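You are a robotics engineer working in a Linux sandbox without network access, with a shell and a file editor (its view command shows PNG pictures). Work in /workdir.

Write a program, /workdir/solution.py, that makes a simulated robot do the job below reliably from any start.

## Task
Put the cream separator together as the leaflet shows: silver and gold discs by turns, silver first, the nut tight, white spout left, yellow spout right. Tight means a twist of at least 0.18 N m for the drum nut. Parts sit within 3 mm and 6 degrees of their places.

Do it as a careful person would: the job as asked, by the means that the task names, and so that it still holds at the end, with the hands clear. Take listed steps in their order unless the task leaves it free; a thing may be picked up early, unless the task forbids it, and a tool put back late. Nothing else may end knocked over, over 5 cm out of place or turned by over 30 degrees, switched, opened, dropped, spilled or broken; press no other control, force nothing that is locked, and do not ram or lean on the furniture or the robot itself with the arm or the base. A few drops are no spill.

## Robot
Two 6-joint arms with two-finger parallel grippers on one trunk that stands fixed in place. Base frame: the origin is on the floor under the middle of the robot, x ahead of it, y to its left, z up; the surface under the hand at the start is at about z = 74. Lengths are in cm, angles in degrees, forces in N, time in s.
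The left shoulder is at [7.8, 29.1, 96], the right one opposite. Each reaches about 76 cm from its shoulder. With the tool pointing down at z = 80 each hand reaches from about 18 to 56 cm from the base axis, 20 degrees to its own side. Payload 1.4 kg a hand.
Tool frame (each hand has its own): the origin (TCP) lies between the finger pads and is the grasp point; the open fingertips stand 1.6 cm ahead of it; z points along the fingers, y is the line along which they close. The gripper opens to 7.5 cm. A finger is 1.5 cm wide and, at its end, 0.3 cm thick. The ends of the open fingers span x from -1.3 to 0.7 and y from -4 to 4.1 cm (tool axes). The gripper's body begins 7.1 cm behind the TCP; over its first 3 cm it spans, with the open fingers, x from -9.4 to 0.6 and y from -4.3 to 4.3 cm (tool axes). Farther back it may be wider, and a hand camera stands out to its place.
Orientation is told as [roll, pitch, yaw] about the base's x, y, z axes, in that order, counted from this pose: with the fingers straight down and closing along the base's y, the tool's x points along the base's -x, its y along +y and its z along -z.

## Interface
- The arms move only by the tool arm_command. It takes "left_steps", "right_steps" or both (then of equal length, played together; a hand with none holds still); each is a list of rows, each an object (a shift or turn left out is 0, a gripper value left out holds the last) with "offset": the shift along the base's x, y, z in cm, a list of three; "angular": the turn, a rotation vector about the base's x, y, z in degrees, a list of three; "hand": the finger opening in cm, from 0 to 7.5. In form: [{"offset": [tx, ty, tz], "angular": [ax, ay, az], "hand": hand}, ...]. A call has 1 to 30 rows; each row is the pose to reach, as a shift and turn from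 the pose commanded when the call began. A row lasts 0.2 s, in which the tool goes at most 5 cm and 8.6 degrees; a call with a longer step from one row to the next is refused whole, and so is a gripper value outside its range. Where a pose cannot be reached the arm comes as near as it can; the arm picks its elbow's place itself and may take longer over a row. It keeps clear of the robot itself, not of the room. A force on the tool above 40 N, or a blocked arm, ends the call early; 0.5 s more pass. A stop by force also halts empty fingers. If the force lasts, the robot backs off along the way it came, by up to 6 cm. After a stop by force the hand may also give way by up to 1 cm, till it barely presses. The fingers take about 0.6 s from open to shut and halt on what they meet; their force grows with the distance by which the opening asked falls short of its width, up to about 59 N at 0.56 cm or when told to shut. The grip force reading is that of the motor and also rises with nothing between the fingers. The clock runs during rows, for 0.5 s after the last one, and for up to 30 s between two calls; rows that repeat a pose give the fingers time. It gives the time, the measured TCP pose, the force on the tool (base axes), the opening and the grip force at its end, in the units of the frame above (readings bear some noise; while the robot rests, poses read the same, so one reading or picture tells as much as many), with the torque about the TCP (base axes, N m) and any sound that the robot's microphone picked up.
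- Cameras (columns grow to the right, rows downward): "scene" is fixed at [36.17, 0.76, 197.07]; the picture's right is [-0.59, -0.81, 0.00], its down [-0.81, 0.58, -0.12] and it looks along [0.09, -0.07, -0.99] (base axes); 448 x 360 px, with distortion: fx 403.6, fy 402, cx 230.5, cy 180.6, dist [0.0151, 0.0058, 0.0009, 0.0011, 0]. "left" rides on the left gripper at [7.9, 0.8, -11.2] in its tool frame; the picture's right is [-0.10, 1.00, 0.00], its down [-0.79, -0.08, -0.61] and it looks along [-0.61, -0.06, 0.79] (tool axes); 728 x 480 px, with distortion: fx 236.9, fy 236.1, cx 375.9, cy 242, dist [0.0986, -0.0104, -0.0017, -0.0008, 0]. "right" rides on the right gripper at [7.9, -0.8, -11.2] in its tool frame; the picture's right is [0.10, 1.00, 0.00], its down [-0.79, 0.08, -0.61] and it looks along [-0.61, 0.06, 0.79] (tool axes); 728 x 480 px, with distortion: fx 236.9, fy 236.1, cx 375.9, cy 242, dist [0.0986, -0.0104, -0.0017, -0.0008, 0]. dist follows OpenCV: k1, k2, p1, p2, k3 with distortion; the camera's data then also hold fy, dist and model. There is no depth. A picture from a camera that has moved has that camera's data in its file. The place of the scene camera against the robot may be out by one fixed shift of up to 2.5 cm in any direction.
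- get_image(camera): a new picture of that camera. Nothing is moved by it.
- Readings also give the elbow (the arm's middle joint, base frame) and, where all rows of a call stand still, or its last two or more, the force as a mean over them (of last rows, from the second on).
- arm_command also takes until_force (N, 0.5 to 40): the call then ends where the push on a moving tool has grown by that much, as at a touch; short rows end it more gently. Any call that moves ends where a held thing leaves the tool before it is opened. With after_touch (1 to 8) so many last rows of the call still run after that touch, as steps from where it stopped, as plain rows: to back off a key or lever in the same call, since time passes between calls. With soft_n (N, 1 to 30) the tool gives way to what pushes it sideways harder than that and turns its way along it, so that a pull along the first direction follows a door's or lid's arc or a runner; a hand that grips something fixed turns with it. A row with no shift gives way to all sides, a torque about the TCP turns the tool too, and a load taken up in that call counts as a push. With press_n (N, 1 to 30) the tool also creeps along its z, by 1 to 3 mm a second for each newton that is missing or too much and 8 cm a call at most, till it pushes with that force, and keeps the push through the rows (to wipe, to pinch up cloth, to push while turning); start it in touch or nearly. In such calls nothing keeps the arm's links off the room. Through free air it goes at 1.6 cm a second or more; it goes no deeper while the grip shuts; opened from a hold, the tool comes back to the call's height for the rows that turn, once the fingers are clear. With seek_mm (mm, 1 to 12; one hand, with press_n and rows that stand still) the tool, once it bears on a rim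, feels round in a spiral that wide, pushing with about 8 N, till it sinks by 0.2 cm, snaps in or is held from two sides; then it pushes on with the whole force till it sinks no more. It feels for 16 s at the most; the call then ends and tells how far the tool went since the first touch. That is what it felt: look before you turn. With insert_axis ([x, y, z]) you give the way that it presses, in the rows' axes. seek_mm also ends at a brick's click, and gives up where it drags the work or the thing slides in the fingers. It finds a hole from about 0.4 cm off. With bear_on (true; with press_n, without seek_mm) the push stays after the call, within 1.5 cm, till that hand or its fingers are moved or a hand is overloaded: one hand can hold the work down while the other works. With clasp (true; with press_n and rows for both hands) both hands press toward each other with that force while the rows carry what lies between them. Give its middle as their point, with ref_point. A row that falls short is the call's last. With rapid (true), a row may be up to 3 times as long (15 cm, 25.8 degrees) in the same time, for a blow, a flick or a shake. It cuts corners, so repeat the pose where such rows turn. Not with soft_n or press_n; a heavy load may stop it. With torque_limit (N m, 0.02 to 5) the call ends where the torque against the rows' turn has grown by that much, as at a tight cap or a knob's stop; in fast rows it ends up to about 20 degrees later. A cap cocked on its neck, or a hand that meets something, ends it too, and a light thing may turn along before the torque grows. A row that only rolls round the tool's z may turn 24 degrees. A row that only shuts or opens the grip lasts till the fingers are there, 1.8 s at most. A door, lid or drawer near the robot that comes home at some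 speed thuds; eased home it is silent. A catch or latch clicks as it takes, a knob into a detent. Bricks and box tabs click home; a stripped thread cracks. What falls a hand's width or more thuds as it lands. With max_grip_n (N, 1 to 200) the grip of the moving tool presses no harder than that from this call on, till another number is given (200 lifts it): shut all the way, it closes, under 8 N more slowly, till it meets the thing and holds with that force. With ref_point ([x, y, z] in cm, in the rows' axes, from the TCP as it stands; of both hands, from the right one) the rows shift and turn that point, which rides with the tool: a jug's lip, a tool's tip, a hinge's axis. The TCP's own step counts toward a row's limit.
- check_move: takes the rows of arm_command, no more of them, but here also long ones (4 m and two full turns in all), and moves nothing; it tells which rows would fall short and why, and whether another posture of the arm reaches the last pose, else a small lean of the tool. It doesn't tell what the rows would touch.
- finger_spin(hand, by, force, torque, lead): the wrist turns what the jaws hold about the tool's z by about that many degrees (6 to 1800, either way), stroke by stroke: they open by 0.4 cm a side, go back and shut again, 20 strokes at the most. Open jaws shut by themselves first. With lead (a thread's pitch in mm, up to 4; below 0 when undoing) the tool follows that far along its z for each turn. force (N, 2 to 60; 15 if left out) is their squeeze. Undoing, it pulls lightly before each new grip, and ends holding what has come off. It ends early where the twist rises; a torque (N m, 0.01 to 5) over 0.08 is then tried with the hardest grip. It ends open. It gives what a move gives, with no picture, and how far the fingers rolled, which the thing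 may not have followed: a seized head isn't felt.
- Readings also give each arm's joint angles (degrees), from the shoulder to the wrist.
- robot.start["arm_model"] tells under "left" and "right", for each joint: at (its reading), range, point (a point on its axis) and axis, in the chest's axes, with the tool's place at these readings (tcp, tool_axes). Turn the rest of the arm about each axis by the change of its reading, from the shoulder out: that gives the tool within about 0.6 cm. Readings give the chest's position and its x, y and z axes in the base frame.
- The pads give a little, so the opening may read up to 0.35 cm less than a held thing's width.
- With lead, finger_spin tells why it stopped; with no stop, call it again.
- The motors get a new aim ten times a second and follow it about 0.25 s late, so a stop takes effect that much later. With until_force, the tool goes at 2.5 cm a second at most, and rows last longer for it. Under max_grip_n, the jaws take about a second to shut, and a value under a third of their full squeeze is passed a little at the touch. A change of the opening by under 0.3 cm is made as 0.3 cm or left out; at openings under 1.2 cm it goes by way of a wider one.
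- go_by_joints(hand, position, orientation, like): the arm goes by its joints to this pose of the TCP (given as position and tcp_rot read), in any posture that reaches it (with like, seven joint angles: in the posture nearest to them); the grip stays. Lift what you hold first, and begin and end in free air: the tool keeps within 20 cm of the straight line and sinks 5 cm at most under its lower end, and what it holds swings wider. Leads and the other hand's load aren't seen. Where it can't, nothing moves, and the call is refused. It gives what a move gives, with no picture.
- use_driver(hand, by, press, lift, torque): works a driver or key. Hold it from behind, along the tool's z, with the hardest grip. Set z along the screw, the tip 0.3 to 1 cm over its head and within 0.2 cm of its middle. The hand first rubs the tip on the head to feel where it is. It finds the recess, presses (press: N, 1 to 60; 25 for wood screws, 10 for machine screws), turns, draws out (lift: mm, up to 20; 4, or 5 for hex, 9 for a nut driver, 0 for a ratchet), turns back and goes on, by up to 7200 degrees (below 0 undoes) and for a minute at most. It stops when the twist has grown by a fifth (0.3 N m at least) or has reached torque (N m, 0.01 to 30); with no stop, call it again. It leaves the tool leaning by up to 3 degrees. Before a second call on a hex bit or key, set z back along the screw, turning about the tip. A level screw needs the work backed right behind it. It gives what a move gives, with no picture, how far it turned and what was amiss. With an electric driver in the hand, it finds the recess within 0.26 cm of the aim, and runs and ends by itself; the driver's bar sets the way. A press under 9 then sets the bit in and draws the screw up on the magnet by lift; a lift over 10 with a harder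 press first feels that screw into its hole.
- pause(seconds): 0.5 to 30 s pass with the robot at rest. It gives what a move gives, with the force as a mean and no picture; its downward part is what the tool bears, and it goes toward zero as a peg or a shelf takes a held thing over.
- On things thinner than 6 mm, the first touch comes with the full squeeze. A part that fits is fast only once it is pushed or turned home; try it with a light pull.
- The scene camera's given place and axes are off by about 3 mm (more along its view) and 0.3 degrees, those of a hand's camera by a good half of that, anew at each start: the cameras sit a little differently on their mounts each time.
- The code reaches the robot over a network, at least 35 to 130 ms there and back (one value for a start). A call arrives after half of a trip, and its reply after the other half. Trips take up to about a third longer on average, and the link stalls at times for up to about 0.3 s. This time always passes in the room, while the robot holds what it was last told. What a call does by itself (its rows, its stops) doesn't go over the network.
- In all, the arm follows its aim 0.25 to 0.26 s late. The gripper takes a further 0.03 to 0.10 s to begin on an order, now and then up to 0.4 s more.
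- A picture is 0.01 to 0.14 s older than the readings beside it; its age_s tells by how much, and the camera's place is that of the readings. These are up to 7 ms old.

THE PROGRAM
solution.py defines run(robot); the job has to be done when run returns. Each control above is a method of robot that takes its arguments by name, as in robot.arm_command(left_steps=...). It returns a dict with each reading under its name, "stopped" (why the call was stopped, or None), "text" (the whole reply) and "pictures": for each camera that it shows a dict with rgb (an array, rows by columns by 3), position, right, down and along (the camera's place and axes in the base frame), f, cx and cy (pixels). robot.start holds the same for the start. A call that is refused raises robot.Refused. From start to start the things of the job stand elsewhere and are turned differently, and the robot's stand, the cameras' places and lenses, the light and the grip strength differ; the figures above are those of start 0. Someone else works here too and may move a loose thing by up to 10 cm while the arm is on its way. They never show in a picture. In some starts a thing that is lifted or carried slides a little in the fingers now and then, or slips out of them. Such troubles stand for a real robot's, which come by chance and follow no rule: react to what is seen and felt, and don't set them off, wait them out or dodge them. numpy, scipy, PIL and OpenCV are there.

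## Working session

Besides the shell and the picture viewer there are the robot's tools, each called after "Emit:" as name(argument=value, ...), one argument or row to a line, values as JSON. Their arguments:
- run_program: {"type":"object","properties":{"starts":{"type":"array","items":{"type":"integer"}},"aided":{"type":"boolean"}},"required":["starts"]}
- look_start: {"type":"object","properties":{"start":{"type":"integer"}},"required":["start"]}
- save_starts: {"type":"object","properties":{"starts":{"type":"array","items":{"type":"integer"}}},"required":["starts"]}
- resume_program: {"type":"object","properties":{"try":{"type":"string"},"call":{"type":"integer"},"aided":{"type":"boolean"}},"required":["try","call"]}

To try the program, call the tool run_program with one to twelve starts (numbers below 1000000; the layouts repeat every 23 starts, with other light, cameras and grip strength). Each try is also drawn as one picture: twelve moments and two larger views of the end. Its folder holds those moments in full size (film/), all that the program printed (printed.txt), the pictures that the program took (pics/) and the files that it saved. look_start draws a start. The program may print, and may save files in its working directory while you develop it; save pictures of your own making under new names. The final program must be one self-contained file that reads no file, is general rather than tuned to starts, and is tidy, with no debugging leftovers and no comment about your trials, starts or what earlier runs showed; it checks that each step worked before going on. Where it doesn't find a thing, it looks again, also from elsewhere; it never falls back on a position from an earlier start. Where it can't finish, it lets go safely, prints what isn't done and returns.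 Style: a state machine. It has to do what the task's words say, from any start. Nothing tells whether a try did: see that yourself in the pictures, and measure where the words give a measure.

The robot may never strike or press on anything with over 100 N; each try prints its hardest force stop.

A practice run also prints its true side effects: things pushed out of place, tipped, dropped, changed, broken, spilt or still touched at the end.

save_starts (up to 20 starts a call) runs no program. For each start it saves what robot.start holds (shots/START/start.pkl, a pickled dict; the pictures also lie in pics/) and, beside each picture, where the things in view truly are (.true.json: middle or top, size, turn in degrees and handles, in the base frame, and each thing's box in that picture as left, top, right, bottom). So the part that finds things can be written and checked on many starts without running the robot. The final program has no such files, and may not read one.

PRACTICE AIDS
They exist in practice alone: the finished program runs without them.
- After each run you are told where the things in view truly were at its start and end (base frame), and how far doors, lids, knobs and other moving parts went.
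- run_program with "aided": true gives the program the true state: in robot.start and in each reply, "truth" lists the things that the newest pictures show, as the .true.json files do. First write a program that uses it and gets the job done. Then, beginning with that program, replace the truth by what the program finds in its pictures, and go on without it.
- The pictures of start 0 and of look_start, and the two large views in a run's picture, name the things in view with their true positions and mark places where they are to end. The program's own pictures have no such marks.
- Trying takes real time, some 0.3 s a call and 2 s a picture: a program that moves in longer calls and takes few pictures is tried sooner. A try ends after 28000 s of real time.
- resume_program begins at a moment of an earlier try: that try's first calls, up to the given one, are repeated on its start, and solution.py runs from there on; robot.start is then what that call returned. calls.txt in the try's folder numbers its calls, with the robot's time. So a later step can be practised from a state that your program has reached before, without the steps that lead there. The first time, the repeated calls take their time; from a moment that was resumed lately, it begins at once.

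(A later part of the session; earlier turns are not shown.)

```bash
cd /workdir; cat src/10_vision.py
```

```text
# ---------------------------------------------------------------- pictures and edge fitting

# Outline of the left hand in its own picture, shut and wide open; the right hand is its mirror image.
FINGER_OUTLINES = np.array([
    [[[375, 209], [380, 225], [385, 330], [313, 330], [317, 300], [365, 238]],
     [[314, 214], [320, 228], [319, 360], [207, 328], [215, 313], [288, 243]]],
    [[[378, 209], [372, 222], [372, 330], [445, 330], [432, 287], [388, 237]],
     [[441, 203], [438, 215], [449, 330], [577, 330], [540, 292], [470, 238]]]], float)
PALM_OUTLINE = np.array([[205, 318], [585, 305], [585, 480], [205, 480]], float)


class View:
    """One picture with its lens and the pose of its camera (x right, y down, z along)."""

    def __init__(self, picture, hand=None, opening=None):
        self.rgb = np.ascontiguousarray(picture["rgb"])
        self.focal = np.array([picture["f"], picture.get("fy", picture["f"])], float)
        self.centre = np.array([picture["cx"], picture["cy"]], float)
        self.dist = np.array(picture.get("dist", np.zeros(5)), float)
        self.pose = Pose(picture["position"], squared_up([picture["right"], picture["down"], picture["along"]]))
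        self.size = np.array(self.rgb.shape[1::-1])
        self.white = max(float(np.percentile(self.rgb[::4, ::4, 1], 90)), 100.0)
        r, g, b = cv2.split(cv2.GaussianBlur(self.rgb.astype(np.float32), (0, 0), 0.5) / self.white)
        self.tone = cv2.merge([(r + g + b) / 3, 0.9 * (r - g), 0.7 * ((r + g) / 2 - b)])
        self.free = np.ones(self.rgb.shape[:2], np.uint8)
        if hand:
            for outline in [f[0] + opening / 7.5 * (f[1] - f[0]) for f in FINGER_OUTLINES] + [PALM_OUTLINE]:
                outline = outline if hand == "left" else outline * [-1, 1] + [2 * self.centre[0], 0]
                cv2.fillPoly(self.free, [np.round(outline).astype(np.int32)], 0)
            self.free = cv2.erode(self.free, np.ones((9, 9), np.uint8))
        self.free[:3], self.free[-3:], self.free[:, :3], self.free[:, -3:] = 0, 0, 0, 0
        self.likenesses = {}

    @cached_property
    def hues(self):
        """Logarithms of red to green, of blue to green and of the brightness."""
        r, g, b = cv2.split(cv2.GaussianBlur(self.rgb.astype(np.float32), (0, 0), 1.0) + 4)
        return np.log(r / g), np.log(b / g), np.log((r + g + b) / 3 / self.white)

    @cached_property
    def grain(self):
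        """At each pixel, the doubled direction of the edge there; its length tells how clear the edge is."""
        gx, gy = (cv2.Sobel(self.tone, cv2.CV_32F, *d, scale=1.5 / 8) for d in ((1, 0), (0, 1)))
        xx, xy, yy = (gx * gx).sum(2), (gx * gy).sum(2), (gy * gy).sum(2)
        energy = xx + yy + (0.07 * (self.tone[..., 0] + 0.2)) ** 2
        return cv2.GaussianBlur(np.dstack([xx - yy, 2 * xy]) / energy[..., None], (0, 0), 0.8)

    def likeness(self, colour):
        """How well each pixel keeps within a colour's three ranges of hues, from 0 to 1."""
        if colour not in self.likenesses:
            out = 1.0
            for hue, (low, high), soft in zip(self.hues, colour, (0.08, 0.12, 0.3)):
                out = out * np.clip(0.5 + np.minimum(hue - low, high - hue) / (2 * soft), 0, 1)
            self.likenesses[colour] = out.astype(np.float32)
        return self.likenesses[colour]

    def project(self, points):
        """Pixels of points in the base frame; what lies outside the lens's field gets a far pixel."""
        c = (points - self.pose.p) @ self.pose.R
        depth = np.maximum(c[..., 2], 1e-3)
        x, y = c[..., 0] / depth, c[..., 1] / depth
        r2 = np.minimum(x * x + y * y, 4.0)
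        k1, k2, p1, p2, k3 = self.dist
        k = 1 + r2 * (k1 + r2 * (k2 + r2 * k3))
        uv = np.stack([x * k + 2 * p1 * x * y + p2 * (r2 + 2 * x * x),
                       y * k + 2 * p2 * x * y + p1 * (r2 + 2 * y * y)], -1)
        return np.where(r2[..., None] < 4.0, uv * self.focal + self.centre, -1e3)

    def sees(self, pixels):
        i = np.clip(np.round(pixels).astype(int), 0, self.size - 1)
        return self.free[i[..., 1], i[..., 0]] > 0

    def pixel_size(self, point):
        """About how many centimetres a pixel spans at that point."""
        return max((point - self.pose.p) @ self.pose.axis, 4.0) / self.focal[0]

    @staticmethod
    def lookup(image, pixels):
        """Bilinear values of an image at an array of pixels of any shape."""
        flat = pixels.reshape(-1, 2)
        padded = np.zeros((len(flat) // 512 * 512 + 512, 2), np.float32)
        padded[:len(flat)] = flat
        out = cv2.remap(image, padded.reshape(-1, 512, 2), None, cv2.INTER_LINEAR, borderMode=cv2.BORDER_REPLICATE)
        return out.reshape(len(padded), -1)[:len(flat)].reshape(pixels.shape[:-1] + image.shape[2:])

    def share(self, colour, points):
        """The mean likeness to a colour over the last axis of some points, and the part of them in sight."""
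        pixels = self.project(points)
        seen = self.sees(pixels)
        return (self.lookup(self.likeness(colour), pixels) * seen).sum(-1) / (seen.sum(-1) + 1e-6), seen.mean(-1)

    def edge_peaks(self, pixels, normals, reach):
        """For each point: the offsets of the edges along its normal, and how telling each is (0 to 1)."""
        s = np.arange(-reach - 1.5, reach + 1.6, 0.5)
        line = pixels[:, None] + s[:, None] * normals[:, None]
        side = 1.2 * normals[:, None, ::-1] * [1, -1]
        tone = sum(self.lookup(self.tone, line + k * side) for k in (-1, 0, 1)) / 3
        step = np.linalg.norm(tone[:, 3:] - tone[:, :-3], axis=2)
        clear = self.sees(line)
        a, b, c = step[:, :-2], step[:, 1:-1], step[:, 2:]
        peak = (b > a) & (b >= c) & clear[:, 4:-1] & clear[:, 1:-4]
        offsets = (s[4:-1] + s[1:-4]) / 2 + 0.25 * (a - c) / np.minimum(a - 2 * b + c, -1e-6) * peak
        faint = 0.06 * ((tone[:, 4:-1, 0] + tone[:, 1:-4, 0]) / 2 + 0.2)
        return offsets, peak * b * b / (b * b + faint * faint)

    def edge_score(self, points, tangents, weights):
        """How well edges through the points, along the tangents, fit the picture; sums over the last axis."""
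        pixels = self.project(points)
        t = self.project(points + 0.02 * tangents) - pixels
        t /= np.linalg.norm(t, axis=-1, keepdims=True) + 1e-9
        facing = np.stack([t[..., 1] ** 2 - t[..., 0] ** 2, -2 * t[..., 0] * t[..., 1]], -1)
        weights = weights * self.sees(pixels)
        return (weights * (self.lookup(self.grain, pixels) * facing).sum(-1)).sum(-1), weights.sum(-1)


class Shape:
    """A body of revolution, by a closed profile of (radius, height, weight of the edge at that corner).

    Lines (start, end, weight) and rods (start, end, radius, weight) are what tells its turn about its axis."""

    def __init__(self, profile, colour=None, lines=(), rods=(), period=360.0):
        self.profile = np.array(profile, float)
        self.colour, self.period = colour, period
        self.lines = [(np.array(a, float), np.array(b, float), w) for a, b, w in lines]
        self.rods = [(np.array(a, float), np.array(b, float), r, w) for a, b, r, w in rods]
        self.radius, self.height = self.profile[:, :2].max(0)
        self.middle = UP * self.height / 2

    def skin(self, count):
        """Points spread evenly over the surface."""
        corners = self.profile[:, :2]
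        areas = np.linalg.norm(np.diff(corners, axis=0), axis=1) * (corners[1:, 0] + corners[:-1, 0])
        edges = np.r_[0, np.cumsum(areas)] / areas.sum()
        r, z = (np.interp((np.arange(count) + 0.5) / count, edges, c) for c in corners.T)
        a = 2.39996 * np.arange(count)
        return np.c_[r * np.cos(a), r * np.sin(a), z]

    @cached_property
    def balls(self):
        """Centres and radii of small balls that stand for the body when it is carried."""
        out = [np.c_[self.skin(160), np.zeros(160)]]
        out += [np.c_[np.linspace(a, b, 6), np.full(6, r)] for a, b, r, _ in self.rods]
        return np.vstack(out)

    @cached_property
    def distance_map(self):
        solid = np.zeros((int(20 * (self.height + 4)), int(20 * (self.radius + 2))), np.uint8)
        cv2.fillPoly(solid, [np.round(20 * (self.profile[:, :2] + [0, 2])).astype(np.int32)], 1)
        return (cv2.distanceTransform(1 - solid, cv2.DIST_L2, 5) - cv2.distanceTransform(solid, cv2.DIST_L2, 5)) / 20

    def distance(self, points):
        """Signed distance of points in the body's frame from its surface."""
        place = np.stack([np.hypot(points[..., 0], points[..., 1]), points[..., 2] + 2], -1)
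        inside = np.clip(place, 0, [self.radius + 1.9, self.height + 3.9])
        out = View.lookup(self.distance_map, 20 * inside) + 0.8 * np.linalg.norm(place - inside, axis=-1)
        for a, b, r, _ in self.rods:
            u = np.clip((points - a) @ (b - a) / ((b - a) @ (b - a)), 0, 1)
            out = np.minimum(out, np.linalg.norm(points - a - u[..., None] * (b - a), axis=-1) - r)
        return out

    def hides(self, eye, points):
        """Which points lie behind the body as seen from the eye (all in the body's frame)."""
        (r0, z0), (r1, z1) = self.profile[:, :2].T, np.roll(self.profile[:, :2], -1, 0).T
        z1 = np.where(abs(z1 - z0) < 1e-3, z0 + 1e-3, z1)
        d = unit(eye - points)
        slope = (r1 - r0) / (z1 - z0)
        r = r0 + slope * (points[:, 2:] - z0)
        dr = slope * d[:, 2:]
        a = (d[:, :2] ** 2).sum(1)[:, None] - dr * dr
        b = (d[:, :2] * points[:, :2]).sum(1)[:, None] - r * dr
        c = (points[:, :2] ** 2).sum(1)[:, None] - r * r
        det = b * b - a * c
        root = np.sqrt(np.maximum(det, 0))
        far = np.linalg.norm(eye - points, axis=1)[:, None]
        hidden = np.zeros(len(points), bool)
        for sign in (-1, 1):
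            t = (-b + sign * root) / np.where(abs(a) < 1e-9, 1e-9, a)
            u = (points[:, 2:] + t * d[:, 2:] - z0) / (z1 - z0)
            hidden |= ((det > 0) & (t > 0.08) & (t < far) & (u >= 0) & (u <= 1)).any(1)
        return hidden

    @staticmethod
    def stroke(a, b, weight, spacing, place=-1.0):
        n = int(np.clip(np.linalg.norm(b - a) / spacing, 2, 40))
        u = (np.arange(n)[:, None] + 0.5) / n
        return np.c_[a + u * (b - a), np.tile(np.r_[unit(b - a), weight], (n, 1)), place + u]

    def round_edges(self, eye, spacing):
        found = []
        far, bearing = np.hypot(eye[0], eye[1]), np.arctan2(eye[1], eye[0])
        for i, (r, z, weight) in enumerate(self.profile):
            if weight > 0:
                n = int(np.clip(2 * np.pi * r / spacing, 12, 140))
                a = bearing + (np.arange(n) + 0.5) * 2 * np.pi / n
                c, s, one = np.cos(a), np.sin(a), np.ones(n)
                found.append(np.c_[r * c, r * s, z * one, -s, c, 0 * one, weight * one, i * one])
            r1, z1 = self.profile[(i + 1) % len(self.profile), :2]
            grazing = (r - (r1 - r) / (z1 - z) * (z - eye[2])) / (far + 1e-6) if z1 - z > 0.35 else 1.0
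            if abs(grazing) < 0.97:
                for a in np.degrees(bearing + np.array([-1, 1]) * np.arccos(grazing)):
                    found.append(self.stroke(r * level(a) + z * UP, r1 * level(a) + z1 * UP, 1.0, spacing, i))
        return found

    def straight_edges(self, eye, spacing):
        found = [self.stroke(a, b, weight, spacing) for a, b, weight in self.lines]
        for a, b, r, weight in self.rods:
            side = r * unit(np.cross(b - a, eye - a))
            found += [self.stroke(a + k * side, b + k * side, weight, spacing) for k in (-1, 1) if weight]
        return found

    def outline(self, eye, spacing, round_edges=True, straight_edges=False):
        """Points, tangents, weights and profile places of the edges that show from the eye."""
        found = np.vstack([np.zeros((0, 8))] + (self.round_edges(eye, spacing) if round_edges else [])
                          + (self.straight_edges(eye, spacing) if straight_edges else []))
        found = found[~self.hides(eye, found[:, :3] + 0.01 * unit(found[:, :3] * [1, 1, 0] + 1e-9))]
        return found[:, :3], found[:, 3:6], found[:, 6], found[:, 7]


class Trace:
    """A body's expected edges in one view, and the picture's edges near them."""

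    def __init__(self, view, shape, pose, reach, hiders=(), turned=False):
        spacing = 4.0 * view.pixel_size(pose(shape.middle))
        local, tangents, weights, places = shape.outline(pose.inverse()(view.pose.p), spacing, True, turned)
        points = pose(local)
        pixels = view.project(points)
        along = view.project(pose(local + 0.02 * tangents)) - pixels
        keep = view.sees(pixels) & (np.linalg.norm(along, axis=1) > 0.016 / spacing)
        for other, other_pose in hiders:
            back = other_pose.inverse()
            keep[keep] = ~other.hides(back(view.pose.p), back(points[keep]))
        self.shown = weights[keep].sum() / (weights.sum() + 1e-9)
        self.points, self.pixels, self.weights, self.places = points[keep], pixels[keep], weights[keep], places[keep]
        normals = unit(along[keep])[:, ::-1] * [1, -1]
        moved = view.project(self.points[:, None] + 0.01 * np.eye(3)) - self.pixels[:, None]
        self.slope = np.einsum("nij,nj->ni", moved, normals) / 0.01
        self.offsets, self.telling = view.edge_peaks(self.pixels, normals, reach)

    def jacobian(self, about):
        """Pixels along each normal per shift of the body and per turn of it about a point."""
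        return np.c_[self.slope, np.cross(self.points - about, self.slope)]

    def pull(self, shift, blur):
        """Where the nearby edges draw each point, and how firmly."""
        w = self.telling * np.exp(-0.5 * ((self.offsets - shift[:, None]) / blur) ** 2)
        total = w.sum(1)
        return (w * self.offsets).sum(1) / (total + 1e-9), self.weights * total / (total + 0.25)

    def hits(self):
        """The weight of the expected edges that the picture shows."""
        return float(self.weights @ (self.telling * np.exp(-0.5 * (self.offsets / 0.8) ** 2)).max(1, initial=0))


def spread(across, up, lean, turn_=0.1):
    """Covariance of a pose from how far it may be off: level and upright (cm), lean and turn (degrees)."""
    return np.diag(np.r_[across, across, up, np.radians([lean, lean, turn_])] ** 2)


class Fit:
    """A rigid group of bodies [(shape, pose in the group)], moved from a guess onto a picture's edges."""

    def __init__(self, view, group, guess, doubt, hiders=(), turned=False, blurs=(2.0, 1.3, 0.9, 0.8), expected=None):
        self.view, self.group, self.hiders, self.turned, self.pose = view, group, list(hiders), turned, guess
        expected = expected or guess
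        prior = np.linalg.inv(doubt)
        for blur in blurs:
            traces = self.trace(2.5 * blur + 0.5)
            slopes = [t.jacobian(self.pose.p) for t in traces]
            off = np.r_[self.pose.p - expected.p, turn_vector(self.pose.R @ expected.R.T)]
            trust = 1 / blur ** 2 / (1 + sum(t.weights.sum() for t in traces) / 150)
            step = np.zeros(6)
            for _ in range(4):
                self.information, pull = np.zeros((6, 6)), -prior @ off
                for t, J in zip(traces, slopes):
                    aim, w = t.pull(J @ step, blur)
                    self.information += trust * J.T @ (J * w[:, None])
                    pull += trust * J.T @ (w * aim)
                step = np.linalg.solve(self.information + prior, pull)
            self.pose = Pose(self.pose.p + step[:3], turn(step[3:]) @ self.pose.R)
        self.doubt = np.linalg.inv(self.information + prior)
        self.traces = self.trace(2.0)
        self.weight = sum(t.weights.sum() for t in self.traces)
        self.match = sum(t.hits() for t in self.traces) / (self.weight + 5.0)
        self.shown = self.traces[0].shown

    def trace(self, reach):
        bodies = [(shape, self.pose * place) for shape, place in self.group]
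        return [Trace(self.view, *body, reach, self.hiders + [b for b in bodies if b is not body], self.turned)
                for body in bodies]


def align(view, shape, pose, reach, depth, hiders=()):
    """The pose shifted across the line of sight and along it to where the edges fit best, and that score."""
    sight = unit(pose(shape.middle) - view.pose.p)
    size = view.pixel_size(pose(shape.middle))
    across = unit(np.cross(sight, view.pose.R[:, 1]))
    s = np.arange(-np.ceil(reach / size / 1.3), np.ceil(reach / size / 1.3) + 1) * size * 1.3
    shifts = (s[:, None, None] * across + s[None, :, None] * np.cross(sight, across)).reshape(-1, 3)
    shifts = shifts[np.linalg.norm(shifts, axis=1) < reach + size]
    stride = 1.5 * size * np.linalg.norm(pose.p - view.pose.p) / max(shape.radius, shape.height / 2)
    spacing = max(5 * size, 0.12 * shape.radius)
    local, tangents, weights, _ = shape.outline(pose.inverse()(view.pose.p), spacing)
    points, keep = pose(local), np.ones(len(local), bool)
    for other, other_pose in hiders:
        keep &= ~other.hides(other_pose.inverse()(view.pose.p), other_pose.inverse()(points))
    points, tangents, weights = points[keep], tangents[keep] @ pose.R.T, weights[keep]
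    t = view.project(points + 0.02 * tangents) - view.project(points)
    t /= np.linalg.norm(t, axis=1, keepdims=True) + 1e-9
    facing = np.c_[t[:, 1] ** 2 - t[:, 0] ** 2, -2 * t[:, 0] * t[:, 1]]
    best = (-1.0, np.zeros(3))
    for along in stride * np.arange(-np.round(depth / stride), np.round(depth / stride) + 1):
        moves = shifts + along * sight
        pixels = view.project(points + moves[:, None])
        w = weights * view.sees(pixels)
        score = (w * (view.lookup(view.grain, pixels) * facing).sum(2)).sum(1) / (w.sum(1) + 0.2 * weights.sum() + 1)
        best = max(best, (score.max(), moves[score.argmax()]), key=lambda b: b[0])
    return pose.shifted(best[1]), best[0]


def turn_scores(view, shape, pose, turns, hiders=()):
    """Evidence in one picture for each of some turns (degrees) of a body about its own axis."""
    scores = []
    for angle in turns:
        turned = pose * Pose(R=spin(angle))
        local, tangents, weights, _ = shape.outline(turned.inverse()(view.pose.p), 0.3, False, True)
        points = turned(local)
        for other, other_pose in hiders:
            weights = weights * ~other.hides(other_pose.inverse()(view.pose.p), other_pose.inverse()(points))
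        total, weight = view.edge_score(points, tangents @ turned.R.T, weights)
        scores.append(total - 0.15 * weight)
    return np.array(scores)


def colour_peaks(view, shape, rest, area, count):
    """The places in an area (x and y limits) where a body resting as given would best cover its colour."""
    step = float(np.clip(0.2 * shape.radius, 0.4, 0.9))
    x, y = np.meshgrid(np.arange(*area[0], step), np.arange(*area[1], step))
    places = np.stack([x, y, 0 * x], -1)
    middles = places + rest(shape.middle)
    near = view.sees(view.project(middles)) & (np.linalg.norm(middles - view.pose.p, axis=2) < 32 + 4 * shape.radius)
    score = np.zeros(x.shape, np.float32)
    score[near], seen = view.share(shape.colour, places[near][:, None] + rest(0.9 * (shape.skin(36) - shape.middle) + shape.middle))
    near[near] = (score[near] > 0.3) & (seen > 0.55)
    score[~near] = 0
    skin = rest(shape.skin(36)) - rest(shape.middle)
    sight = unit(middles[near] - view.pose.p)[:, None]
    flat = skin - (skin * sight).sum(2, keepdims=True) * sight
    across = unit(np.cross(sight, UP))
    a = np.radians(np.arange(0, 360, 30))[:, None]
    ways = np.cos(a) * across + np.sin(a) * np.cross(sight, across)
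    halo = ways * (np.einsum("nkj,nmj->nkm", ways, flat).max(2, keepdims=True) * 1.1 + 0.6)
    score[near] -= 0.6 * view.share(shape.colour, middles[near][:, None] + halo)[0]
    window = np.ones((2 * int(0.8 * shape.radius / step) + 1,) * 2, np.uint8)
    score += 1e-5 * np.random.default_rng(0).random(score.shape).astype(np.float32)
    peaks = np.argwhere((score == cv2.dilate(score, window)) & (score > 0.2))
    return [rest.shifted(places[i, j]) for i, j in sorted(peaks, key=lambda p: -score[p[0], p[1]])[:count]]
```

```bash
cd /workdir; cat src/30_arm.py
```

```text
# ---------------------------------------------------------------- the arms

PLAY = np.radians([0.2, 0.4, 0.5, 0.7, 0.7, 0.8])    # how far friction leaves each joint behind its command
MARGINS = np.radians([[5, 5], [5, 5], [20, 5], [3, 3], [12, 12], [4, 4]])
FINGER_LINES = [[(0.49, 4.12, 1.53), (0.54, 4.53, -1.02), (0.54, 5.69, -3.82)],
                [(-0.56, 3.81, 1.63), (-2.17, 3.89, 0.24), (-3.76, 4.06, -1.12)]]
FINGERS = Shape([(0, 0, 0), (0.01, 0, 0), (0, 0.01, 0)], lines=[
    (np.multiply(a, (1, side, 1)), np.multiply(b, (1, side, 1)), 1.0)
    for line in FINGER_LINES for a, b in zip(line, line[1:]) for side in (-1, 1)])
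# Balls (x, z, radius) that make up a finger, and (x, y, z, radius) for the rest of the hand, in tool axes.
FINGER_BALLS = np.array([(0.55, 1.45, .15), (-0.3, 1.45, .15), (0.5, 0.5, .25), (-1.3, 0.5, .25), (0.3, -0.7, .4), (-1.3, -0.7, .4),
                         (-2.7, -0.8, .4), (0, -2.2, .65), (-2, -2.2, .65), (-4.1, -2.3, .65), (-0.3, -4, 1), (-2.4, -4, 1),
                         (-4.5, -4, 1), (-6.6, -4.3, 1), (-0.5, -6, 1.2), (-3, -6, 1.2), (-5.6, -6, 1.2), (-8.4, -5.4, 1.2)])
HAND_BALLS = np.array([(x, y, -8.6, 1.7) for x in (-1, -4.4, -7.8) for y in (-3.3, 0, 3.3)]
                      + [(-4.4, 0, -12, 3.3), (-4.4, 0, -16.7, 3.6), (1.5, 0, -12.2, 0.9), (4, 0, -12.2, 0.9),
                         (6.2, 0, -12.2, 1.1), (8.6, 0, -12.1, 2.3)])


def turn_between(a, b, axis):
    """The angle about an axis from one vector to another."""
    return np.arctan2(axis @ cross(a, b), a @ b - (a @ axis) * (b @ axis))


class Arm:
    """One arm: its kinematics, how the true hand differs from the readings, and its motions."""

    def __init__(self, robot, hand):
        self.robot, self.hand = robot, hand
        self.side = 1 if hand == "left" else -1
        start, model = robot.start, robot.start["arm_model"][hand]
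        chest = Pose(start["chest position"], squared_up(start["chest axes"]))
        used = [i for i, (low, high) in enumerate(model["range"]) if high > low]
        self.home = np.radians(model["at"])[used]
        self.limits = np.radians(model["range"])[used] + MARGINS * [1, -1]
        self.points = chest(np.array(model["point"])[used])
        self.axes = unit(np.array(model["axis"])[used]) @ chest.R.T
        self.home_tool = chest * Pose(model["tcp"], squared_up(model["tool_axes"]))
        self.wrist = self.points[5] + self.axes[5] * ((self.points[4] - self.points[5]) @ self.axes[5])
        self.offsets, self.flex, self.shift = np.zeros(6), np.zeros(6), np.zeros(3)
        self.q = self.sent = self.joints(self.read_pose(start))
        self.sag = np.zeros(6)
        self.opening = self.asked_opening = start[hand + "_grip_width"]
        self.mount = self.read_pose(start).inverse() * View(start["pictures"][hand]).pose
        self.load = None

    # ---- kinematics

    def chain(self, q):
        """The tool's pose, and each joint's point and axis, at some joint angles."""
        moved, points, axes = Pose(), [], []
        for point, axis, angle in zip(self.points, self.axes, q - self.home):
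            points.append(moved(point))
            axes.append(moved.R @ axis)
            R = turn(axis * angle)
            moved = moved * Pose(point - R @ point, R)
        return moved * self.home_tool, np.array(points), np.array(axes)

    def joints(self, pose):
        """The joint angles that give a tool pose, or None beyond the arm's length."""
        (p1, p2, p3, p4, _, _), (a1, a2, _, _, a5, a6) = self.points, self.axes
        motion = pose * self.home_tool.inverse()
        d1 = turn_between(self.wrist - p1, motion(self.wrist) - p1, a1)
        back = turn(-a1 * d1)
        R = back @ motion.R
        sense = np.sign(a2 @ cross(a5, a6))
        d5 = np.arcsin(np.clip(sense * a2 @ R @ a6, -1, 1)) - np.arcsin(sense * a2 @ a6)
        pitch = turn_between(turn(a5 * d5) @ a6, R @ a6, a2)
        d6 = turn_between(a5, (turn(a2 * pitch) @ turn(a5 * d5)).T @ R @ a5, a6)
        reach = back @ (motion(self.wrist) - p1) + p1 - turn(a2 * pitch) @ (self.wrist - p4) - p2
        upper, fore = p3 - p2, p4 - p3
        bend = (reach @ reach - upper @ upper - fore @ fore) / (2 * np.sqrt((upper @ upper) * (fore @ fore)))
        if abs(bend) > 1:
            return None
        bent = turn_between(upper, fore, a2)
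        d3 = np.sign(bent) * np.arccos(bend) - bent
        d2 = turn_between(upper + turn(a2 * d3) @ fore, reach, a2)
        return wrap(self.home + [d1, d2, d3, pitch - d2 - d3, d5, d6], 2 * np.pi)

    def weight_torques(self, q):
        """About how hard the arm's own weight turns each joint (N m)."""
        tool, points, axes = self.chain(q)
        masses = ((1, 10, (points[1] + points[2]) / 2), (2, 8, (points[2] + points[3]) / 2), (3, 5, points[4]),
                  (5, 8, tool((-4.4, 0, -9))))
        return sum((np.arange(6) <= last) * np.cross(points - centre, axes)[:, 2] * -weight / 100 for last, weight, centre in masses)

    def true_chain(self, q):
        """The same as it truly lies at some readings."""
        tool, points, axes = self.chain(q + self.offsets + self.flex * self.weight_torques(q))
        return tool.shifted(self.shift), points + self.shift, axes

    def pose_at(self, q):
        return self.true_chain(q)[0]

    @property
    def pose(self):
        return self.pose_at(self.q)

    def solve(self, pose, slack=0.0):
        """The readings at which the tool truly has a pose, or None if it can't get there."""
        true = self.joints(pose.shifted(-self.shift))
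        if true is None:
            return None
        q = true - self.offsets
        q = q - self.flex * self.weight_torques(q)
        return q if self.room(q) > -slack else None

    def room(self, q):
        """Degrees to the nearest joint limit."""
        return np.degrees(min((q - self.limits[:, 0]).min(), (self.limits[:, 1] - q).min()))

    def outward(self, point):
        return heading(np.asarray(point) - self.points[0])

    def balls(self, q, opening):
        """Centres and radii of balls that cover the fingers, the hand and the forearm."""
        tool, points, _ = self.true_chain(q)
        x, z, r = FINGER_BALLS.T
        hand = np.vstack([np.c_[x, side * (opening / 2 + r), z, r] for side in (-1, 1)] + [HAND_BALLS])
        links = np.vstack([np.linspace(points[2], points[3], 5), points[4]])
        return np.vstack([np.c_[tool(hand[:, :3]), hand[:, 3]], np.c_[links, np.full(6, 4.0)]])

    # ---- motion

    def read_pose(self, reply):
        R = Rotation.from_euler("xyz", reply[self.hand + "_tcp_rot"], degrees=True).as_matrix()
        return Pose(reply[self.hand + "_position"], R @ TOOL_DOWN)

    def read(self, reply):
        """Takes in a reply, and with it learns how far the joints hang from their commands."""
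        before, self.q = self.q, self.joints(self.read_pose(reply))
        self.opening = reply[self.hand + "_grip_width"]
        self.force = np.array(reply[self.hand + "_ft_force"])
        if reply.get("stopped") or any("out of reach" in key for key in reply):
            self.sent = self.q - self.sag
        lag = self.q - self.sent
        moved = abs(self.q - before) > np.radians(0.15)
        self.sag = np.where(moved, lag + PLAY * np.sign(self.q - before), np.clip(self.sag, lag - PLAY, lag + PLAY))
        return reply

    def send(self, path, opening=None, hold=0, **options):
        """Plays a path of commanded joint angles. Returns the last reply."""
        path = list(path) + [path[-1]] * hold
        for first in range(0, len(path), 30):
            origin, rows = self.chain(self.sent)[0], []
            for q in path[first:first + 30]:
                pose = self.chain(q)[0]
                rows.append({"offset": (pose.p - origin.p).tolist(), "angular": np.degrees(turn_vector(pose.R @ origin.R.T)).tolist()})
                if opening is not None:
                    rows[-1]["hand"] = self.asked_opening = float(opening)
            reply = self.robot.arm_command(**{self.hand + "_steps": rows}, **options)
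            self.sent = path[first:first + 30][-1]
            if self.read(reply).get("stopped"):
                break
        return reply

    def steps(self, a, b, stride):
        """Joint angles from a (left out) to b, so close that the tool goes a stride (cm) at most in each step."""
        poses = [self.chain(q)[0] for q in np.linspace(a, b, 7)]
        longest = max(max(np.linalg.norm(p.p - o.p) / stride, np.degrees(np.linalg.norm(turn_vector(p.R @ o.R.T))) / (2 * stride))
                      for p, o in zip(poses, poses[1:]))
        return list(np.linspace(a, b, int(np.ceil(6 * longest + 1e-6)) + 1)[1:])

    def follow(self, goals, stride=3.0, hold=0, **options):
        """Goes through some readings; the commands lead by the sag and the friction of each joint."""
        path, at, last = [], self.q, self.sent
        for goal in goals:
            way = goal - at
            lead = np.clip(way / np.radians(0.1), -1, 1)
            command = np.where(abs(way) > np.radians(0.03), goal - self.sag + PLAY * lead, last)
            path += self.steps(last, command, stride)
            at, last = goal, command
        return self.send(path, hold=hold, **options)

    def line(self, pose, start=None):
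        """Readings along the straight way to a pose; None if a part of it is out of reach."""
        start = start or self.pose
        size = max(np.linalg.norm(pose.p - start.p) / 2.5, np.degrees(np.linalg.norm(turn_vector(pose.R @ start.R.T))) / 8)
        goals = [self.solve(start.toward(pose, share), 2.5) for share in np.linspace(0, 1, int(size) + 2)[1:]]
        return None if any(q is None for q in goals) else goals

    def glide(self, pose, stride=1.5, **options):
        goals = self.line(pose)
        if goals is None:
            raise Trouble(f"the {self.hand} arm can't reach {np.round(pose.p, 1)}")
        return self.follow(goals, stride, **options)

    def grip(self, opening, force=200):
        self.send([self.sent], opening, hold=1, max_grip_n=force)

    def look(self):
        """A picture, with the camera placed as well as the arm knows it."""
        view = View(self.robot.get_image(camera=self.hand)["pictures"][self.hand], self.hand, self.opening)
        view.arm, view.q, view.pose = self, self.q, self.pose * self.mount
        return view

    def find_fingers(self, views):
        """Sets the camera's place on the hand from the open fingers in some pictures."""
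        blend = copy.copy(views[0])
        blend.tone = np.percentile([np.minimum(v.tone, 0.6) for v in views], 70, axis=0).astype(np.float32)
        blend.free, blend.pose = np.ones_like(blend.free), self.mount
        fit = Fit(blend, [(FINGERS, Pose())], Pose(), spread(0.25, 0.25, 0.05, 0.05), turned=True, blurs=(4, 3, 2, 1.3, 1, 1))
        if fit.match > 0.5:
            self.mount = fit.pose.inverse() * self.mount
        return fit
```

```bash
cd /workdir; cat src/40_survey.py; cat dev/s1.py dev/rec.py dev/mk.sh dev/last.sh dev/mont.py
```

```text
# ---------------------------------------------------------------- finding the parts, and calibrating the arms on them

class Thing:
    """A part and where it is believed to be."""

    def __init__(self, kind, pose):
        self.kind, self.shape, self.pose = kind, SHAPES[kind], pose
        self.sightings = []

    @property
    def body(self):
        return self.shape, self.pose

    def overlaps(self, shape, pose):
        """Whether another body would stand in the same place."""
        return np.linalg.norm((pose(shape.middle) - self.pose(self.shape.middle))[:2]) < 0.8 * (shape.radius + self.shape.radius)


class Sighting:
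    """A part's pose as one picture shows it, kept in the camera's frame."""

    def __init__(self, kind, fit):
        self.kind, self.view = kind, fit.view
        self.local = fit.view.pose.inverse() * fit.pose
        axes = np.kron(np.eye(2), fit.view.pose.R)
        self.information = axes.T @ fit.information @ axes
        self.worth = (fit.match - 0.35) * np.sqrt(fit.weight)

    @property
    def pose(self):
        return self.view.pose * self.local


def hiders_of(view, pose, things):
    """The bodies that may stand between the camera and a place."""
    sight = pose.p - view.pose.p
    near = []
    for thing in things:
        to = thing.pose(thing.shape.middle) - view.pose.p
        nearest = to - sight * np.clip(to @ sight / (sight @ sight), 0, 1)
        if np.linalg.norm(nearest) < thing.shape.radius + thing.shape.height / 2 + 5:
            near.append(thing.body)
    return near


def convincing(fit, shape, least=0.45):
    colour = fit.view.share(shape.colour, fit.pose(shape.skin(60)))[0]
    return fit.match > least and fit.weight > 12 and fit.shown > 0.4 and colour > 0.3


def detect(view, kind, known, rough=False, rests=None, area=WORK_AREA):
    """Sightings of one kind of part in a picture, apart from the places of known things."""
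    shape, found = SHAPES[kind], []
    for rest in rests or [Pose(UP * REST[kind])]:
        peaks = colour_peaks(view, shape, rest, area, 40)
        peaks = [p for p in peaks if not any(t.overlaps(shape, p) for t in known)]
        for guess in peaks[:COUNTS[kind] + (2 if rough else 6)]:
            hiders = hiders_of(view, guess, known)
            guess, score = align(view, shape, guess, 0.7 + 0.15 * shape.radius, 2.5 if rough else 1.0, hiders)
            if score < 0.1:
                continue
            fits = [Fit(view, [(shape, Pose())], guess, spread(1.5, 1.5, 6), hiders, blurs=blurs)
                    for blurs in ((2, 1.3, 0.9, 0.8), (5, 3.5, 2.5, 1.8, 1.3, 0.9, 0.8))]
            fit = max(fits, key=lambda f: f.match)
            if convincing(fit, shape) and abs(fit.pose.p[2] - rest.p[2]) < (3.5 if rough else 1.5):
                found.append(Sighting(kind, fit))
    return found


def gather(sightings, known=(), reach=4.0):
    """Groups sightings into things; of those that claim one place or exceed their number, the best seen stay."""
    groups = []
    for s in sorted(sightings, key=lambda s: -s.worth):
        near = [t for t in groups if t.kind == s.kind and np.linalg.norm(t.pose.p - s.pose.p) < reach]
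        if not near:
            near = [Thing(s.kind, s.pose)]
            groups += near
        if all(other.view is not s.view for other in near[0].sightings):
            near[0].sightings.append(s)
    things = list(known)
    for t in sorted(groups, key=lambda t: -sum(s.worth for s in t.sightings)):
        if sum(o.kind == t.kind for o in things) < COUNTS[t.kind] and not any(o.overlaps(*t.body) for o in things):
            things.append(t)
    return things[len(known):]


# How far each may be off: the joints' zeros, their flex, the arm's base, and the camera's place and turn on the hand.
ARM_DOUBT = np.r_[np.radians([0.4, 0.7, 0.9, 3, 1.5, 2]), np.radians([1e-3, 0.1, 0.15, 0.4, 1e-3, 1e-3]), [1.5] * 3,
                  [0.03] * 3, np.radians([0.2] * 3)]
TIP_DOUBT = 0.3
VIEW_DOUBT = np.r_[[0.06] * 3, np.radians([0.12] * 3)]


def error_slopes(arm, q, of_camera):
    """The true pose of the camera or of the tool, and its shift and turn per error of the arm."""
    tool, points, axes = arm.true_chain(q)
    pose = tool * arm.mount if of_camera else tool
    by_joint = np.vstack([np.cross(axes, pose.p - points).T, axes.T])
    return pose, np.hstack([by_joint, by_joint * arm.weight_torques(q), np.eye(6)[:, :3], of_camera * np.kron(np.eye(2), tool.R)])


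def calibrate(arms, views, things, rounds=6):
    """Finds the arms' errors and the things' poses with which all sightings agree."""
    n = len(ARM_DOUBT)
    first_view, first_thing = n * len(arms), n * len(arms) + 6 * len(views)
    columns_of = {arm: n * i + np.arange(n) for i, arm in enumerate(arms)}
    columns_of |= {item: first_view + 6 * i + np.arange(6) for i, item in enumerate(views + things)}
    prior = np.r_[np.tile(ARM_DOUBT, len(arms)), np.tile(VIEW_DOUBT, len(views)), np.full(6 * len(things), 10)] ** -2.0
    x, mounts = np.zeros(len(prior)), {arm: arm.mount for arm in arms}
    for arm in arms:
        x[columns_of[arm][:15]] = np.r_[arm.offsets, arm.flex, arm.shift]

    def add(columns, slope, weight, miss):
        H[np.ix_(columns, columns)] += slope.T @ weight @ slope
        pull[columns] -= slope.T @ weight @ miss

    for step in range(rounds + 1):
        H, pull, slopes = np.diag(prior), -prior * x, {}
        for arm in arms:
            arm.offsets, arm.flex, arm.shift, shift, twist = np.split(x[columns_of[arm]], [6, 12, 15, 18])
            arm.mount = Pose(mounts[arm].p + shift, turn(twist) @ mounts[arm].R)
            tool, slope = error_slopes(arm, arm.home, False)
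            add(columns_of[arm], slope[:3], np.eye(3) / TIP_DOUBT ** 2, tool.p - arm.home_tool.p)
        for view in views:
            camera, slope = error_slopes(view.arm, view.q, True)
            own = x[columns_of[view]]
            view.pose, slopes[view] = Pose(camera.p + own[:3], turn(own[3:]) @ camera.R), np.hstack([slope, np.eye(6)])
        if step == rounds:
            return
        for thing in things:
            off = np.r_[0, 0, thing.pose.p[2] - REST[thing.kind], cross(UP, thing.pose.axis)]
            strange = (off[2] / 0.15) ** 2 + (off[3:] @ off[3:]) / np.radians(1.5) ** 2
            firm = np.r_[0, 0, 0.06 ** -2, [np.radians(0.5) ** -2] * 3] / (1 + strange * step / 3) ** 2
            add(columns_of[thing], np.eye(6), np.diag(firm), off)
            for s in thing.sightings:
                seen, axes = s.pose, np.kron(np.eye(2), s.view.pose.R)
                weight = axes @ s.information @ axes.T
                miss = np.r_[thing.pose.p - seen.p, cross(seen.axis, thing.pose.axis)]
                lever = np.block([[np.eye(3), np.cross(seen.p - s.view.pose.p, np.eye(3))], [np.zeros((3, 3)), np.eye(3)]])
                add(np.r_[columns_of[s.view.arm], columns_of[s.view], columns_of[thing]], np.hstack([-lever @ slopes[s.view], np.eye(6)]),
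                    weight / (1 + miss @ weight @ miss / (12 if step else 3000)), miss)
        change = np.linalg.solve(H, pull)
        x[:first_thing] += change[:first_thing]
        for thing in things:
            d = change[columns_of[thing]]
            thing.pose = Pose(thing.pose.p + d[:3], turn(d[3:]) @ thing.pose.R)


def refit(view, thing, others, doubt, reach=0.0):
    """A known thing fitted anew in a picture, or None where the picture doesn't show it."""
    middle = thing.pose(thing.shape.middle)
    if view.share(thing.shape.colour, thing.pose(thing.shape.skin(30)))[1] < 0.4:
        return None
    hiders = hiders_of(view, thing.pose, [t for t in others if t is not thing])
    guess = align(view, thing.shape, thing.pose, reach, reach, hiders)[0] if reach else thing.pose
    fit = Fit(view, [(thing.shape, Pose())], guess, doubt, hiders)
    return fit if convincing(fit, thing.shape, 0.4) and np.linalg.norm(middle - view.pose.p) < 32 + 4 * thing.shape.radius else None


def find_turn(views, thing, others):
    """Turns a thing about its axis to where its spout, crank or marks show. Returns how clear that is."""
    turns = np.arange(0, thing.shape.period, 3.0)
    scores = sum(turn_scores(view, thing.shape, pose, turns, hiders_of(view, pose, [t for t in others if t is not thing]))
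                 for view, pose in views)
    best = turns[scores.argmax()]
    thing.pose = thing.pose * Pose(R=spin(best))
    return scores.max() - scores[abs(wrap(turns - best, thing.shape.period)) > 15].max()


def work_out(arms, views):
    """All parts that some pictures show; the arms are calibrated on the way."""
    plain = ("gold", "silver", "neck", "hood", "yellow", "chamber", "float", "plug", "stand")
    sightings = [s for view in views for kind in plain for s in detect(view, kind, (), rough=True)]
    for reach in (4.0, 2.0):
        things = gather(sightings, reach=reach)
        calibrate(arms, views, things)
    things = [t for t in things if len(t.sightings) > 1]
    for kind in SHAPES:
        if sum(t.kind == kind for t in things) < COUNTS[kind]:
            things += gather([s for view in views for s in detect(view, kind, things)], things, 2.0)
    for _ in range(2):
        for thing in things:
            fits = [refit(view, thing, things, spread(0.5, 0.5, 2)) for view in views]
            thing.sightings = [Sighting(thing.kind, fit) for fit in fits if fit]
        calibrate(arms, views, things, 4)
    for thing in things:
        if thing.shape.lines and thing.sightings:
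            find_turn([(s.view, Pose(s.pose.p, thing.pose.R)) for s in thing.sightings], thing, things)
    return [t for t in things if t.sightings]
SURVEY=[((34,22,100),5,0,0),((36,36,98),5,0,0),((40,40,96),15,0,50),((48,40,96),25,0,0),((52,26,93),30,0,-35),((44,24,92),10,0,-60),((50,14,94),30,0,25),((38,2,98),20,0,0),((42,-4,97),40,15,-25)]
SURVEY_R=[((34,-26,100),5,0,0),((36,-46,98),10,0,0),((44,-52,96),25,0,-45),((54,-48,96),35,0,0),((58,-32,92),35,0,35),((46,-30,94),10,0,60),((50,-14,96),30,0,-25),((38,-8,100),15,0,0),((42,0,97),40,-15,25)]
def run(robot):
    robot=Rec(robot)
    arms=[Arm(robot,h) for h in('left','right')];views=[]
    arms[1].follow([arms[1].solve(Pose((28,-40,103),tool_axes(-25,5)))])
    for a,S in zip(arms,(SURVEY,SURVEY_R)):
        for p,t,da,ro in S:
            q=a.solve(Pose(p,tool_axes(a.outward(p)+da,t,ro)))
            if q is None: print('skip',p);continue
            a.follow([q],hold=3);views.append(a.look())
            print(np.degrees(a.q-q),np.degrees(a.sag)) if a.hand=='left' and 0 else 0
        a.follow([a.solve(Pose((28,40*a.side,103),tool_axes(25*a.side,5)))])
    robot.save()


import pickle, time, os
np.set_printoptions(suppress=True, linewidth=200, precision=2)
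class Rec:
    """dev only: records calls and pictures"""
    def __init__(s, robot):
        s.r=robot; s.start=robot.start; s.Refused=robot.Refused; s.log=[]; s.pics=[]; s.last=robot.start; s.truth=[robot.start.get('truth')]
    def __getattr__(s, name):
        def f(**k):
            r=getattr(s.r,name)(**k)
            if 'left_position' in r: s.last=r
            s.log.append((name,k,{a:b for a,b in r.items() if a!='pictures'}))
            if name=='get_image': s.pics.append(dict(cam=k['camera'],pic=r['pictures'][k['camera']],truth=r.get('truth'),call=len(s.log),read={a:b for a,b in s.last.items() if a not in('pictures','truth')}))
            return r
        return f
    def save(s, **more):
        pickle.dump(dict(log=s.log,pics=s.pics,start=s.start,**more),open('data.pkl','wb'))
#!/bin/bash
cat /workdir/src/*.py /workdir/dev/rec.py "$@" > /workdir/solution.py
#!/bin/bash
d=$(ls -d /workdir/runs/*|tail -1); echo $d; cut -c1-${1:-200} $d/printed.txt
import sys,pickle,cv2,numpy as np
# mont.py run idx,idx,... [scale] [cols] [x0,y0,x1,y1]
d=pickle.load(open(sys.argv[1]+'/data.pkl','rb'))
idx=[int(x) for x in sys.argv[2].split(',')]
sc=float(sys.argv[3]) if len(sys.argv)>3 else 1
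cols=int(sys.argv[4]) if len(sys.argv)>4 else 2
box=[int(x) for x in sys.argv[5].split(',')] if len(sys.argv)>5 else [0,0,728,360]
ims=[]
for i in idx:
    im=d['pics'][i]['pic']['rgb'][:,:,::-1]
    if im.shape[1]!=728:
        c=np.zeros((480,728,3),np.uint8); c[:im.shape[0],:im.shape[1]]=im; im=c
    im=cv2.resize(im[box[1]:box[3],box[0]:box[2]],None,fx=sc,fy=sc,interpolation=cv2.INTER_CUBIC)
    cv2.putText(im,str(i),(5,20),0,0.7,(0,255,0),2); ims.append(im)
while len(ims)%cols: ims.append(ims[0]*0)
cv2.imwrite('/workdir/tmp/a.png',np.vstack([np.hstack(ims[i:i+cols]) for i in range(0,len(ims),cols)]))
```

```bash
cd /workdir; cat dev/lib.py; cat tmp/c1.py
```

```text
import pickle,json,sys,glob,time,os
for f in sorted(glob.glob('/workdir/src/*.py')): exec(compile(open(f).read(),f,'exec'))
np.set_printoptions(suppress=True,linewidth=200,precision=2)
NAMES={'cream separator stand':'stand','drum foot':'foot','silver cone disc':'silver','gold cone disc':'gold','blue neck disc':'neck','drum hood':'hood','white milk spout':'white','yellow cream spout':'yellow','float chamber':'chamber'}
def conv(t):
    k=NAMES[t['name']];p=np.array(t['centre'],float);p[2]=t['foot_top_z'][0];y=t['yaw']
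    if k=='white': y+=180
    if k=='stand': y+=90
    if k in('white','yellow'): p-=3.85*level(y)
    if k=='stand': p-=3.0*level(y)
    return [k,Pose(p,spin(y)),t]
def truth(s):
    T={}
    for c in ['scene','left','right']:
        for t in json.load(open(f'/workdir/shots/{s}/pics/000_{c}.true.json'))['things']: T[tuple(t['centre'])]=t
    return [conv(t) for t in T.values()]
def loadviews(run):
    d=pickle.load(open(run+'/data.pkl','rb'));V=[]
    for p in d['pics']:
        h=p['cam'];v=View(p['pic'],h if h!='scene' else None,p['read'].get(h+'_grip_width'));v.hand=h;v.read=p['read'];v.given=v.pose;V.append(v)
    return V,d
def aimed(v,X,rad,S,traces=(),gam=0.7):
    C=v.pose.p;d=np.array(X)-C;D=np.linalg.norm(d);z=d/D
    x=unit(np.cross(z,UP));y=np.cross(z,x)
    g=(np.arange(S)-S/2+.5)/(S/2)*rad/D;a,b=np.meshgrid(g,g)
    m=v.project(C+z+a[...,None]*x+b[...,None]*y).astype(np.float32)
    im=cv2.remap(v.rgb[:,:,::-1].copy(),m,None,cv2.INTER_CUBIC);im=(255*(im/255.)**gam).astype(np.uint8)
    for P in traces:
        c=(P-C)@np.array([x,y,z]).T;uv=c[:,:2]/c[:,2:]*D/rad*S/2+S/2-.5
        for u in uv: cv2.circle(im,(int(u[0]*8),int(u[1]*8)),7,(255,0,255),-1,cv2.LINE_AA,3)
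    return im
def sheet(ims,cols=4,name='/workdir/tmp/a.png'):
    ims=list(ims);cols=min(cols,len(ims))
    while len(ims)%cols: ims.append(ims[0]*0)
    cv2.imwrite(name,np.vstack([np.hstack(ims[i:i+cols]) for i in range(0,len(ims),cols)]))
def label(im,t): cv2.putText(im,str(t),(4,16),0,0.5,(0,255,0),2);return im
def replay(run,n=None):
    d=pickle.load(open(run+'/data.pkl','rb'))
    class R: start=d['start']
    arms={h:Arm(R,h) for h in('left','right')};V=[]
    for p in d['pics'][:n]:
        if p['cam']=='scene': V.append(View(p['pic']));continue
        a=arms[p['cam']];R.get_image=staticmethod(lambda camera:{'pictures':{camera:p['pic']}});a.opening=p['read'][a.hand+'_grip_width'];a.q=a.joints(a.read_pose(p['read']));V.append(a.look());V[-1].read=p['read'];V[-1].truth=p['truth']
    return list(arms.values()),V,d
_src=open('/workdir/src/40_survey.py').read()
_c=_src[_src.index('def calibrate'):_src.index('def refit')].replace('def calibrate','def anchored').replace("            add(columns_of[thing], np.eye(6)","""            if hasattr(thing,'true'):
                off[:2]=(thing.pose.p-thing.true.p)[:2];firm[:2]=.06**-2
                if thing.kind not in('gold','silver','hood','stand','foot'): firm[:3]=[10,10,1]
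            elif thing.kind in('bowl','plug'): firm[2]=1
            add(columns_of[thing], np.eye(6)""")
exec(_c)
def attach(T,G):
    for t in T:
        g=min([g for g in G if g[0]==t.kind],key=lambda g:np.linalg.norm(g[1].p-t.pose.p),default=None)
        if g and np.linalg.norm(g[1].p-t.pose.p)<3 and angle_between(UP,t.pose.axis)<3: t.true=g[1]
def geofit(items,shape,fixed=(),blur=1.,free=0.):
    # items (view,pose,hiders); ties equal coordinates; per-item free shift with sd `free`
    pr=shape.profile;idx={};M=np.array([[idx.setdefault(('r',r),len(idx)),idx.setdefault(('z',z),len(idx))] for r,z,w in pr]);keys=list(idx);n=len(keys)
    H=np.diag([1e8 if k[1]==0 or k in fixed else 100. for k in keys]);g=np.zeros(n);ms=[]
    for v,P,hd in items:
        t=Trace(v,shape,P,2.5*blur+.5,hd)
        if len(t.weights)<15: continue
        ms.append(t.hits()/t.weights.sum())
        G=np.zeros((len(t.weights),n));i0=np.floor(t.places).astype(int);u=t.places-i0;i1=(i0+1)%len(M)
        rad=unit(P.inverse()(t.points)*[1,1,0])@P.R.T;jr=(rad*t.slope).sum(1);jz=t.slope@P.axis;ar=np.arange(len(u))
        for ii,ww in((i0,1-u),(i1,u)): np.add.at(G,(ar,M[ii,0]),ww*jr);np.add.at(G,(ar,M[ii,1]),ww*jz)
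        m,w=t.pull(np.zeros(len(u)),blur);w=w/np.maximum(t.weights,.05)*(t.weights>0)/blur**2;J=np.c_[G,t.slope];A=J.T@(J*w[:,None]);b=J.T@(w*m)
        K=A[:n,n:]@np.linalg.inv(A[n:,n:]+np.eye(3)/max(free,1e-4)**2);H+=A[:n,:n]-K@A[n:,:n];g+=b[:n]-K@b[n:]
    x=np.linalg.solve(H,g);pr=pr.copy();pr[:,:2]+=x[M];return Shape(pr,shape.colour),np.mean(ms)
def evidence(items,shape,px=45,pad=.5,zmin=-.7):
    r=np.arange(0.2,shape.radius+pad,1/px);z=np.arange(shape.height+pad,zmin,-1/px);r,z=np.meshgrid(r,z)
    acc=np.zeros(r.shape);cnt=np.zeros(r.shape)+3
    for v,P,*_ in items:
        gx,gy=(cv2.Sobel(v.tone,cv2.CV_32F,*d,scale=1.5/8) for d in((1,0),(0,1)))
        T=np.dstack([(gx*gx).sum(2),(gx*gy).sum(2),(gy*gy).sum(2)])/((v.tone[...,0]+.3)**2)[...,None]
        wv=(15/np.linalg.norm(v.pose.p-P.p))**2
        for a in np.random.rand()+np.arange(0,6.28,.2):
            c,s=np.cos(a),np.sin(a);X=P(np.dstack([r*c,r*s,z])[::3,::3]);uv=v.project(X)
            t=v.project(X+P.R@[-.02*s,.02*c,0])-uv;t/=np.linalg.norm(t,axis=2,keepdims=True)+1e-9
            ok=v.sees(uv)
            if ok.mean()<.8: continue
            big=lambda m:cv2.warpAffine(m.astype(np.float32),np.array([[3,0,0],[0,3,0.]]),r.shape[::-1],borderMode=cv2.BORDER_REPLICATE)
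            uv=big(uv);t=big(t);S=v.lookup(T,uv)
            gn=S[...,0]*t[...,1]**2-2*S[...,1]*t[...,0]*t[...,1]+S[...,2]*t[...,0]**2
            e=np.minimum(np.sqrt(np.maximum(2*gn-S[...,0]-S[...,2],0)),.25);ok=big(ok)
            acc+=wv*e*ok;cnt+=wv*ok
    e=(acc/cnt).astype(np.float32);e=e-0.7*cv2.GaussianBlur(e,(0,0),px/5);im=cv2.cvtColor((255*np.clip(e/e.max(),0,1)**.8).astype(np.uint8),cv2.COLOR_GRAY2BGR)
    f=lambda a,b:(int(round((a-.2)*px)),int(round((shape.height+pad-b)*px)))
    for a in np.arange(1,shape.radius+pad):
        for b in np.arange(0,shape.height+pad): cv2.circle(im,f(a,b),1,(0,200,0),-1)
    for a,b,w in shape.profile: cv2.circle(im,f(a,b),2,(255,0,255) if w else (255,128,0),-1)
    return im
def padcat(ims):
    H=max(i.shape[0] for i in ims);return np.hstack([np.pad(i,((H-i.shape[0],0),(0,4),(0,0)),constant_values=60) for i in ims])
def rows(R,name='/workdir/tmp/a.png'):
    W=max(r.shape[1] for r in R);cv2.imwrite(name,np.vstack([np.pad(r,((0,0),(0,W-r.shape[1]),(0,0))) for r in R]))
def strip(V):
    for v in V:
        for k in('hues','grain'): v.__dict__.pop(k,None)
        v.likenesses={}
exec(open('dev/lib.py').read())
cv2.setNumThreads(1)
for run in sys.argv[1:]:
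    s=int(run.split('start')[1]);arms,V,d=replay(run,18);t0=time.time()
    for a in arms:
        f=a.find_fingers([v for v in V if v.arm is a]);print(a.hand,'fingers',round(f.match,2),f.pose.p,end=' ')
    T=work_out(arms,V);print('\n',run,'time %.0f'%(time.time()-t0),len(T),'missing',[k for k in SHAPES if sum(t.kind==k for t in T)<COUNTS[k]])
    for a in arms: print('  ',np.degrees(a.offsets),np.degrees(a.flex[1:4]),'view resid',np.std([np.r_[(v.pose.p-(a.pose_at(v.q)*a.mount).p),np.degrees(turn_vector(v.pose.R@(a.pose_at(v.q)*a.mount).R.T))] for v in V if v.arm is a],0))
    G=truth(s%23 if s>39 else s);o=[]
    for t in T:
        g=min([g for g in G if g[0]==t.kind],key=lambda g:np.linalg.norm(g[1].p-t.pose.p),default=None)
        if t.kind in('gold','silver') and g and np.linalg.norm(g[1].p-t.pose.p)<1: o.append(t.pose.p-g[1].p);continue
        print('  ',t.kind,len(t.sightings),t.pose.p.round(1) if g is None else 'd'+str((t.pose.p-g[1].p).round(1)),'%.0f'%angle_between(UP,t.pose.axis),('dyaw %.0f'%wrap(t.pose.yaw-g[1].yaw,t.shape.period) if t.shape.lines else ''),end=';')
    print('\n   discs',len(o),np.mean(o,0),np.std(o,0))
    for v in V:
        for k in('hues','grain'): v.__dict__.pop(k,None)
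        v.likenesses={}
    for a in arms: a.robot=None
    pickle.dump((arms,V,T),open(f'tmp/w{s}.pkl','wb'))
```

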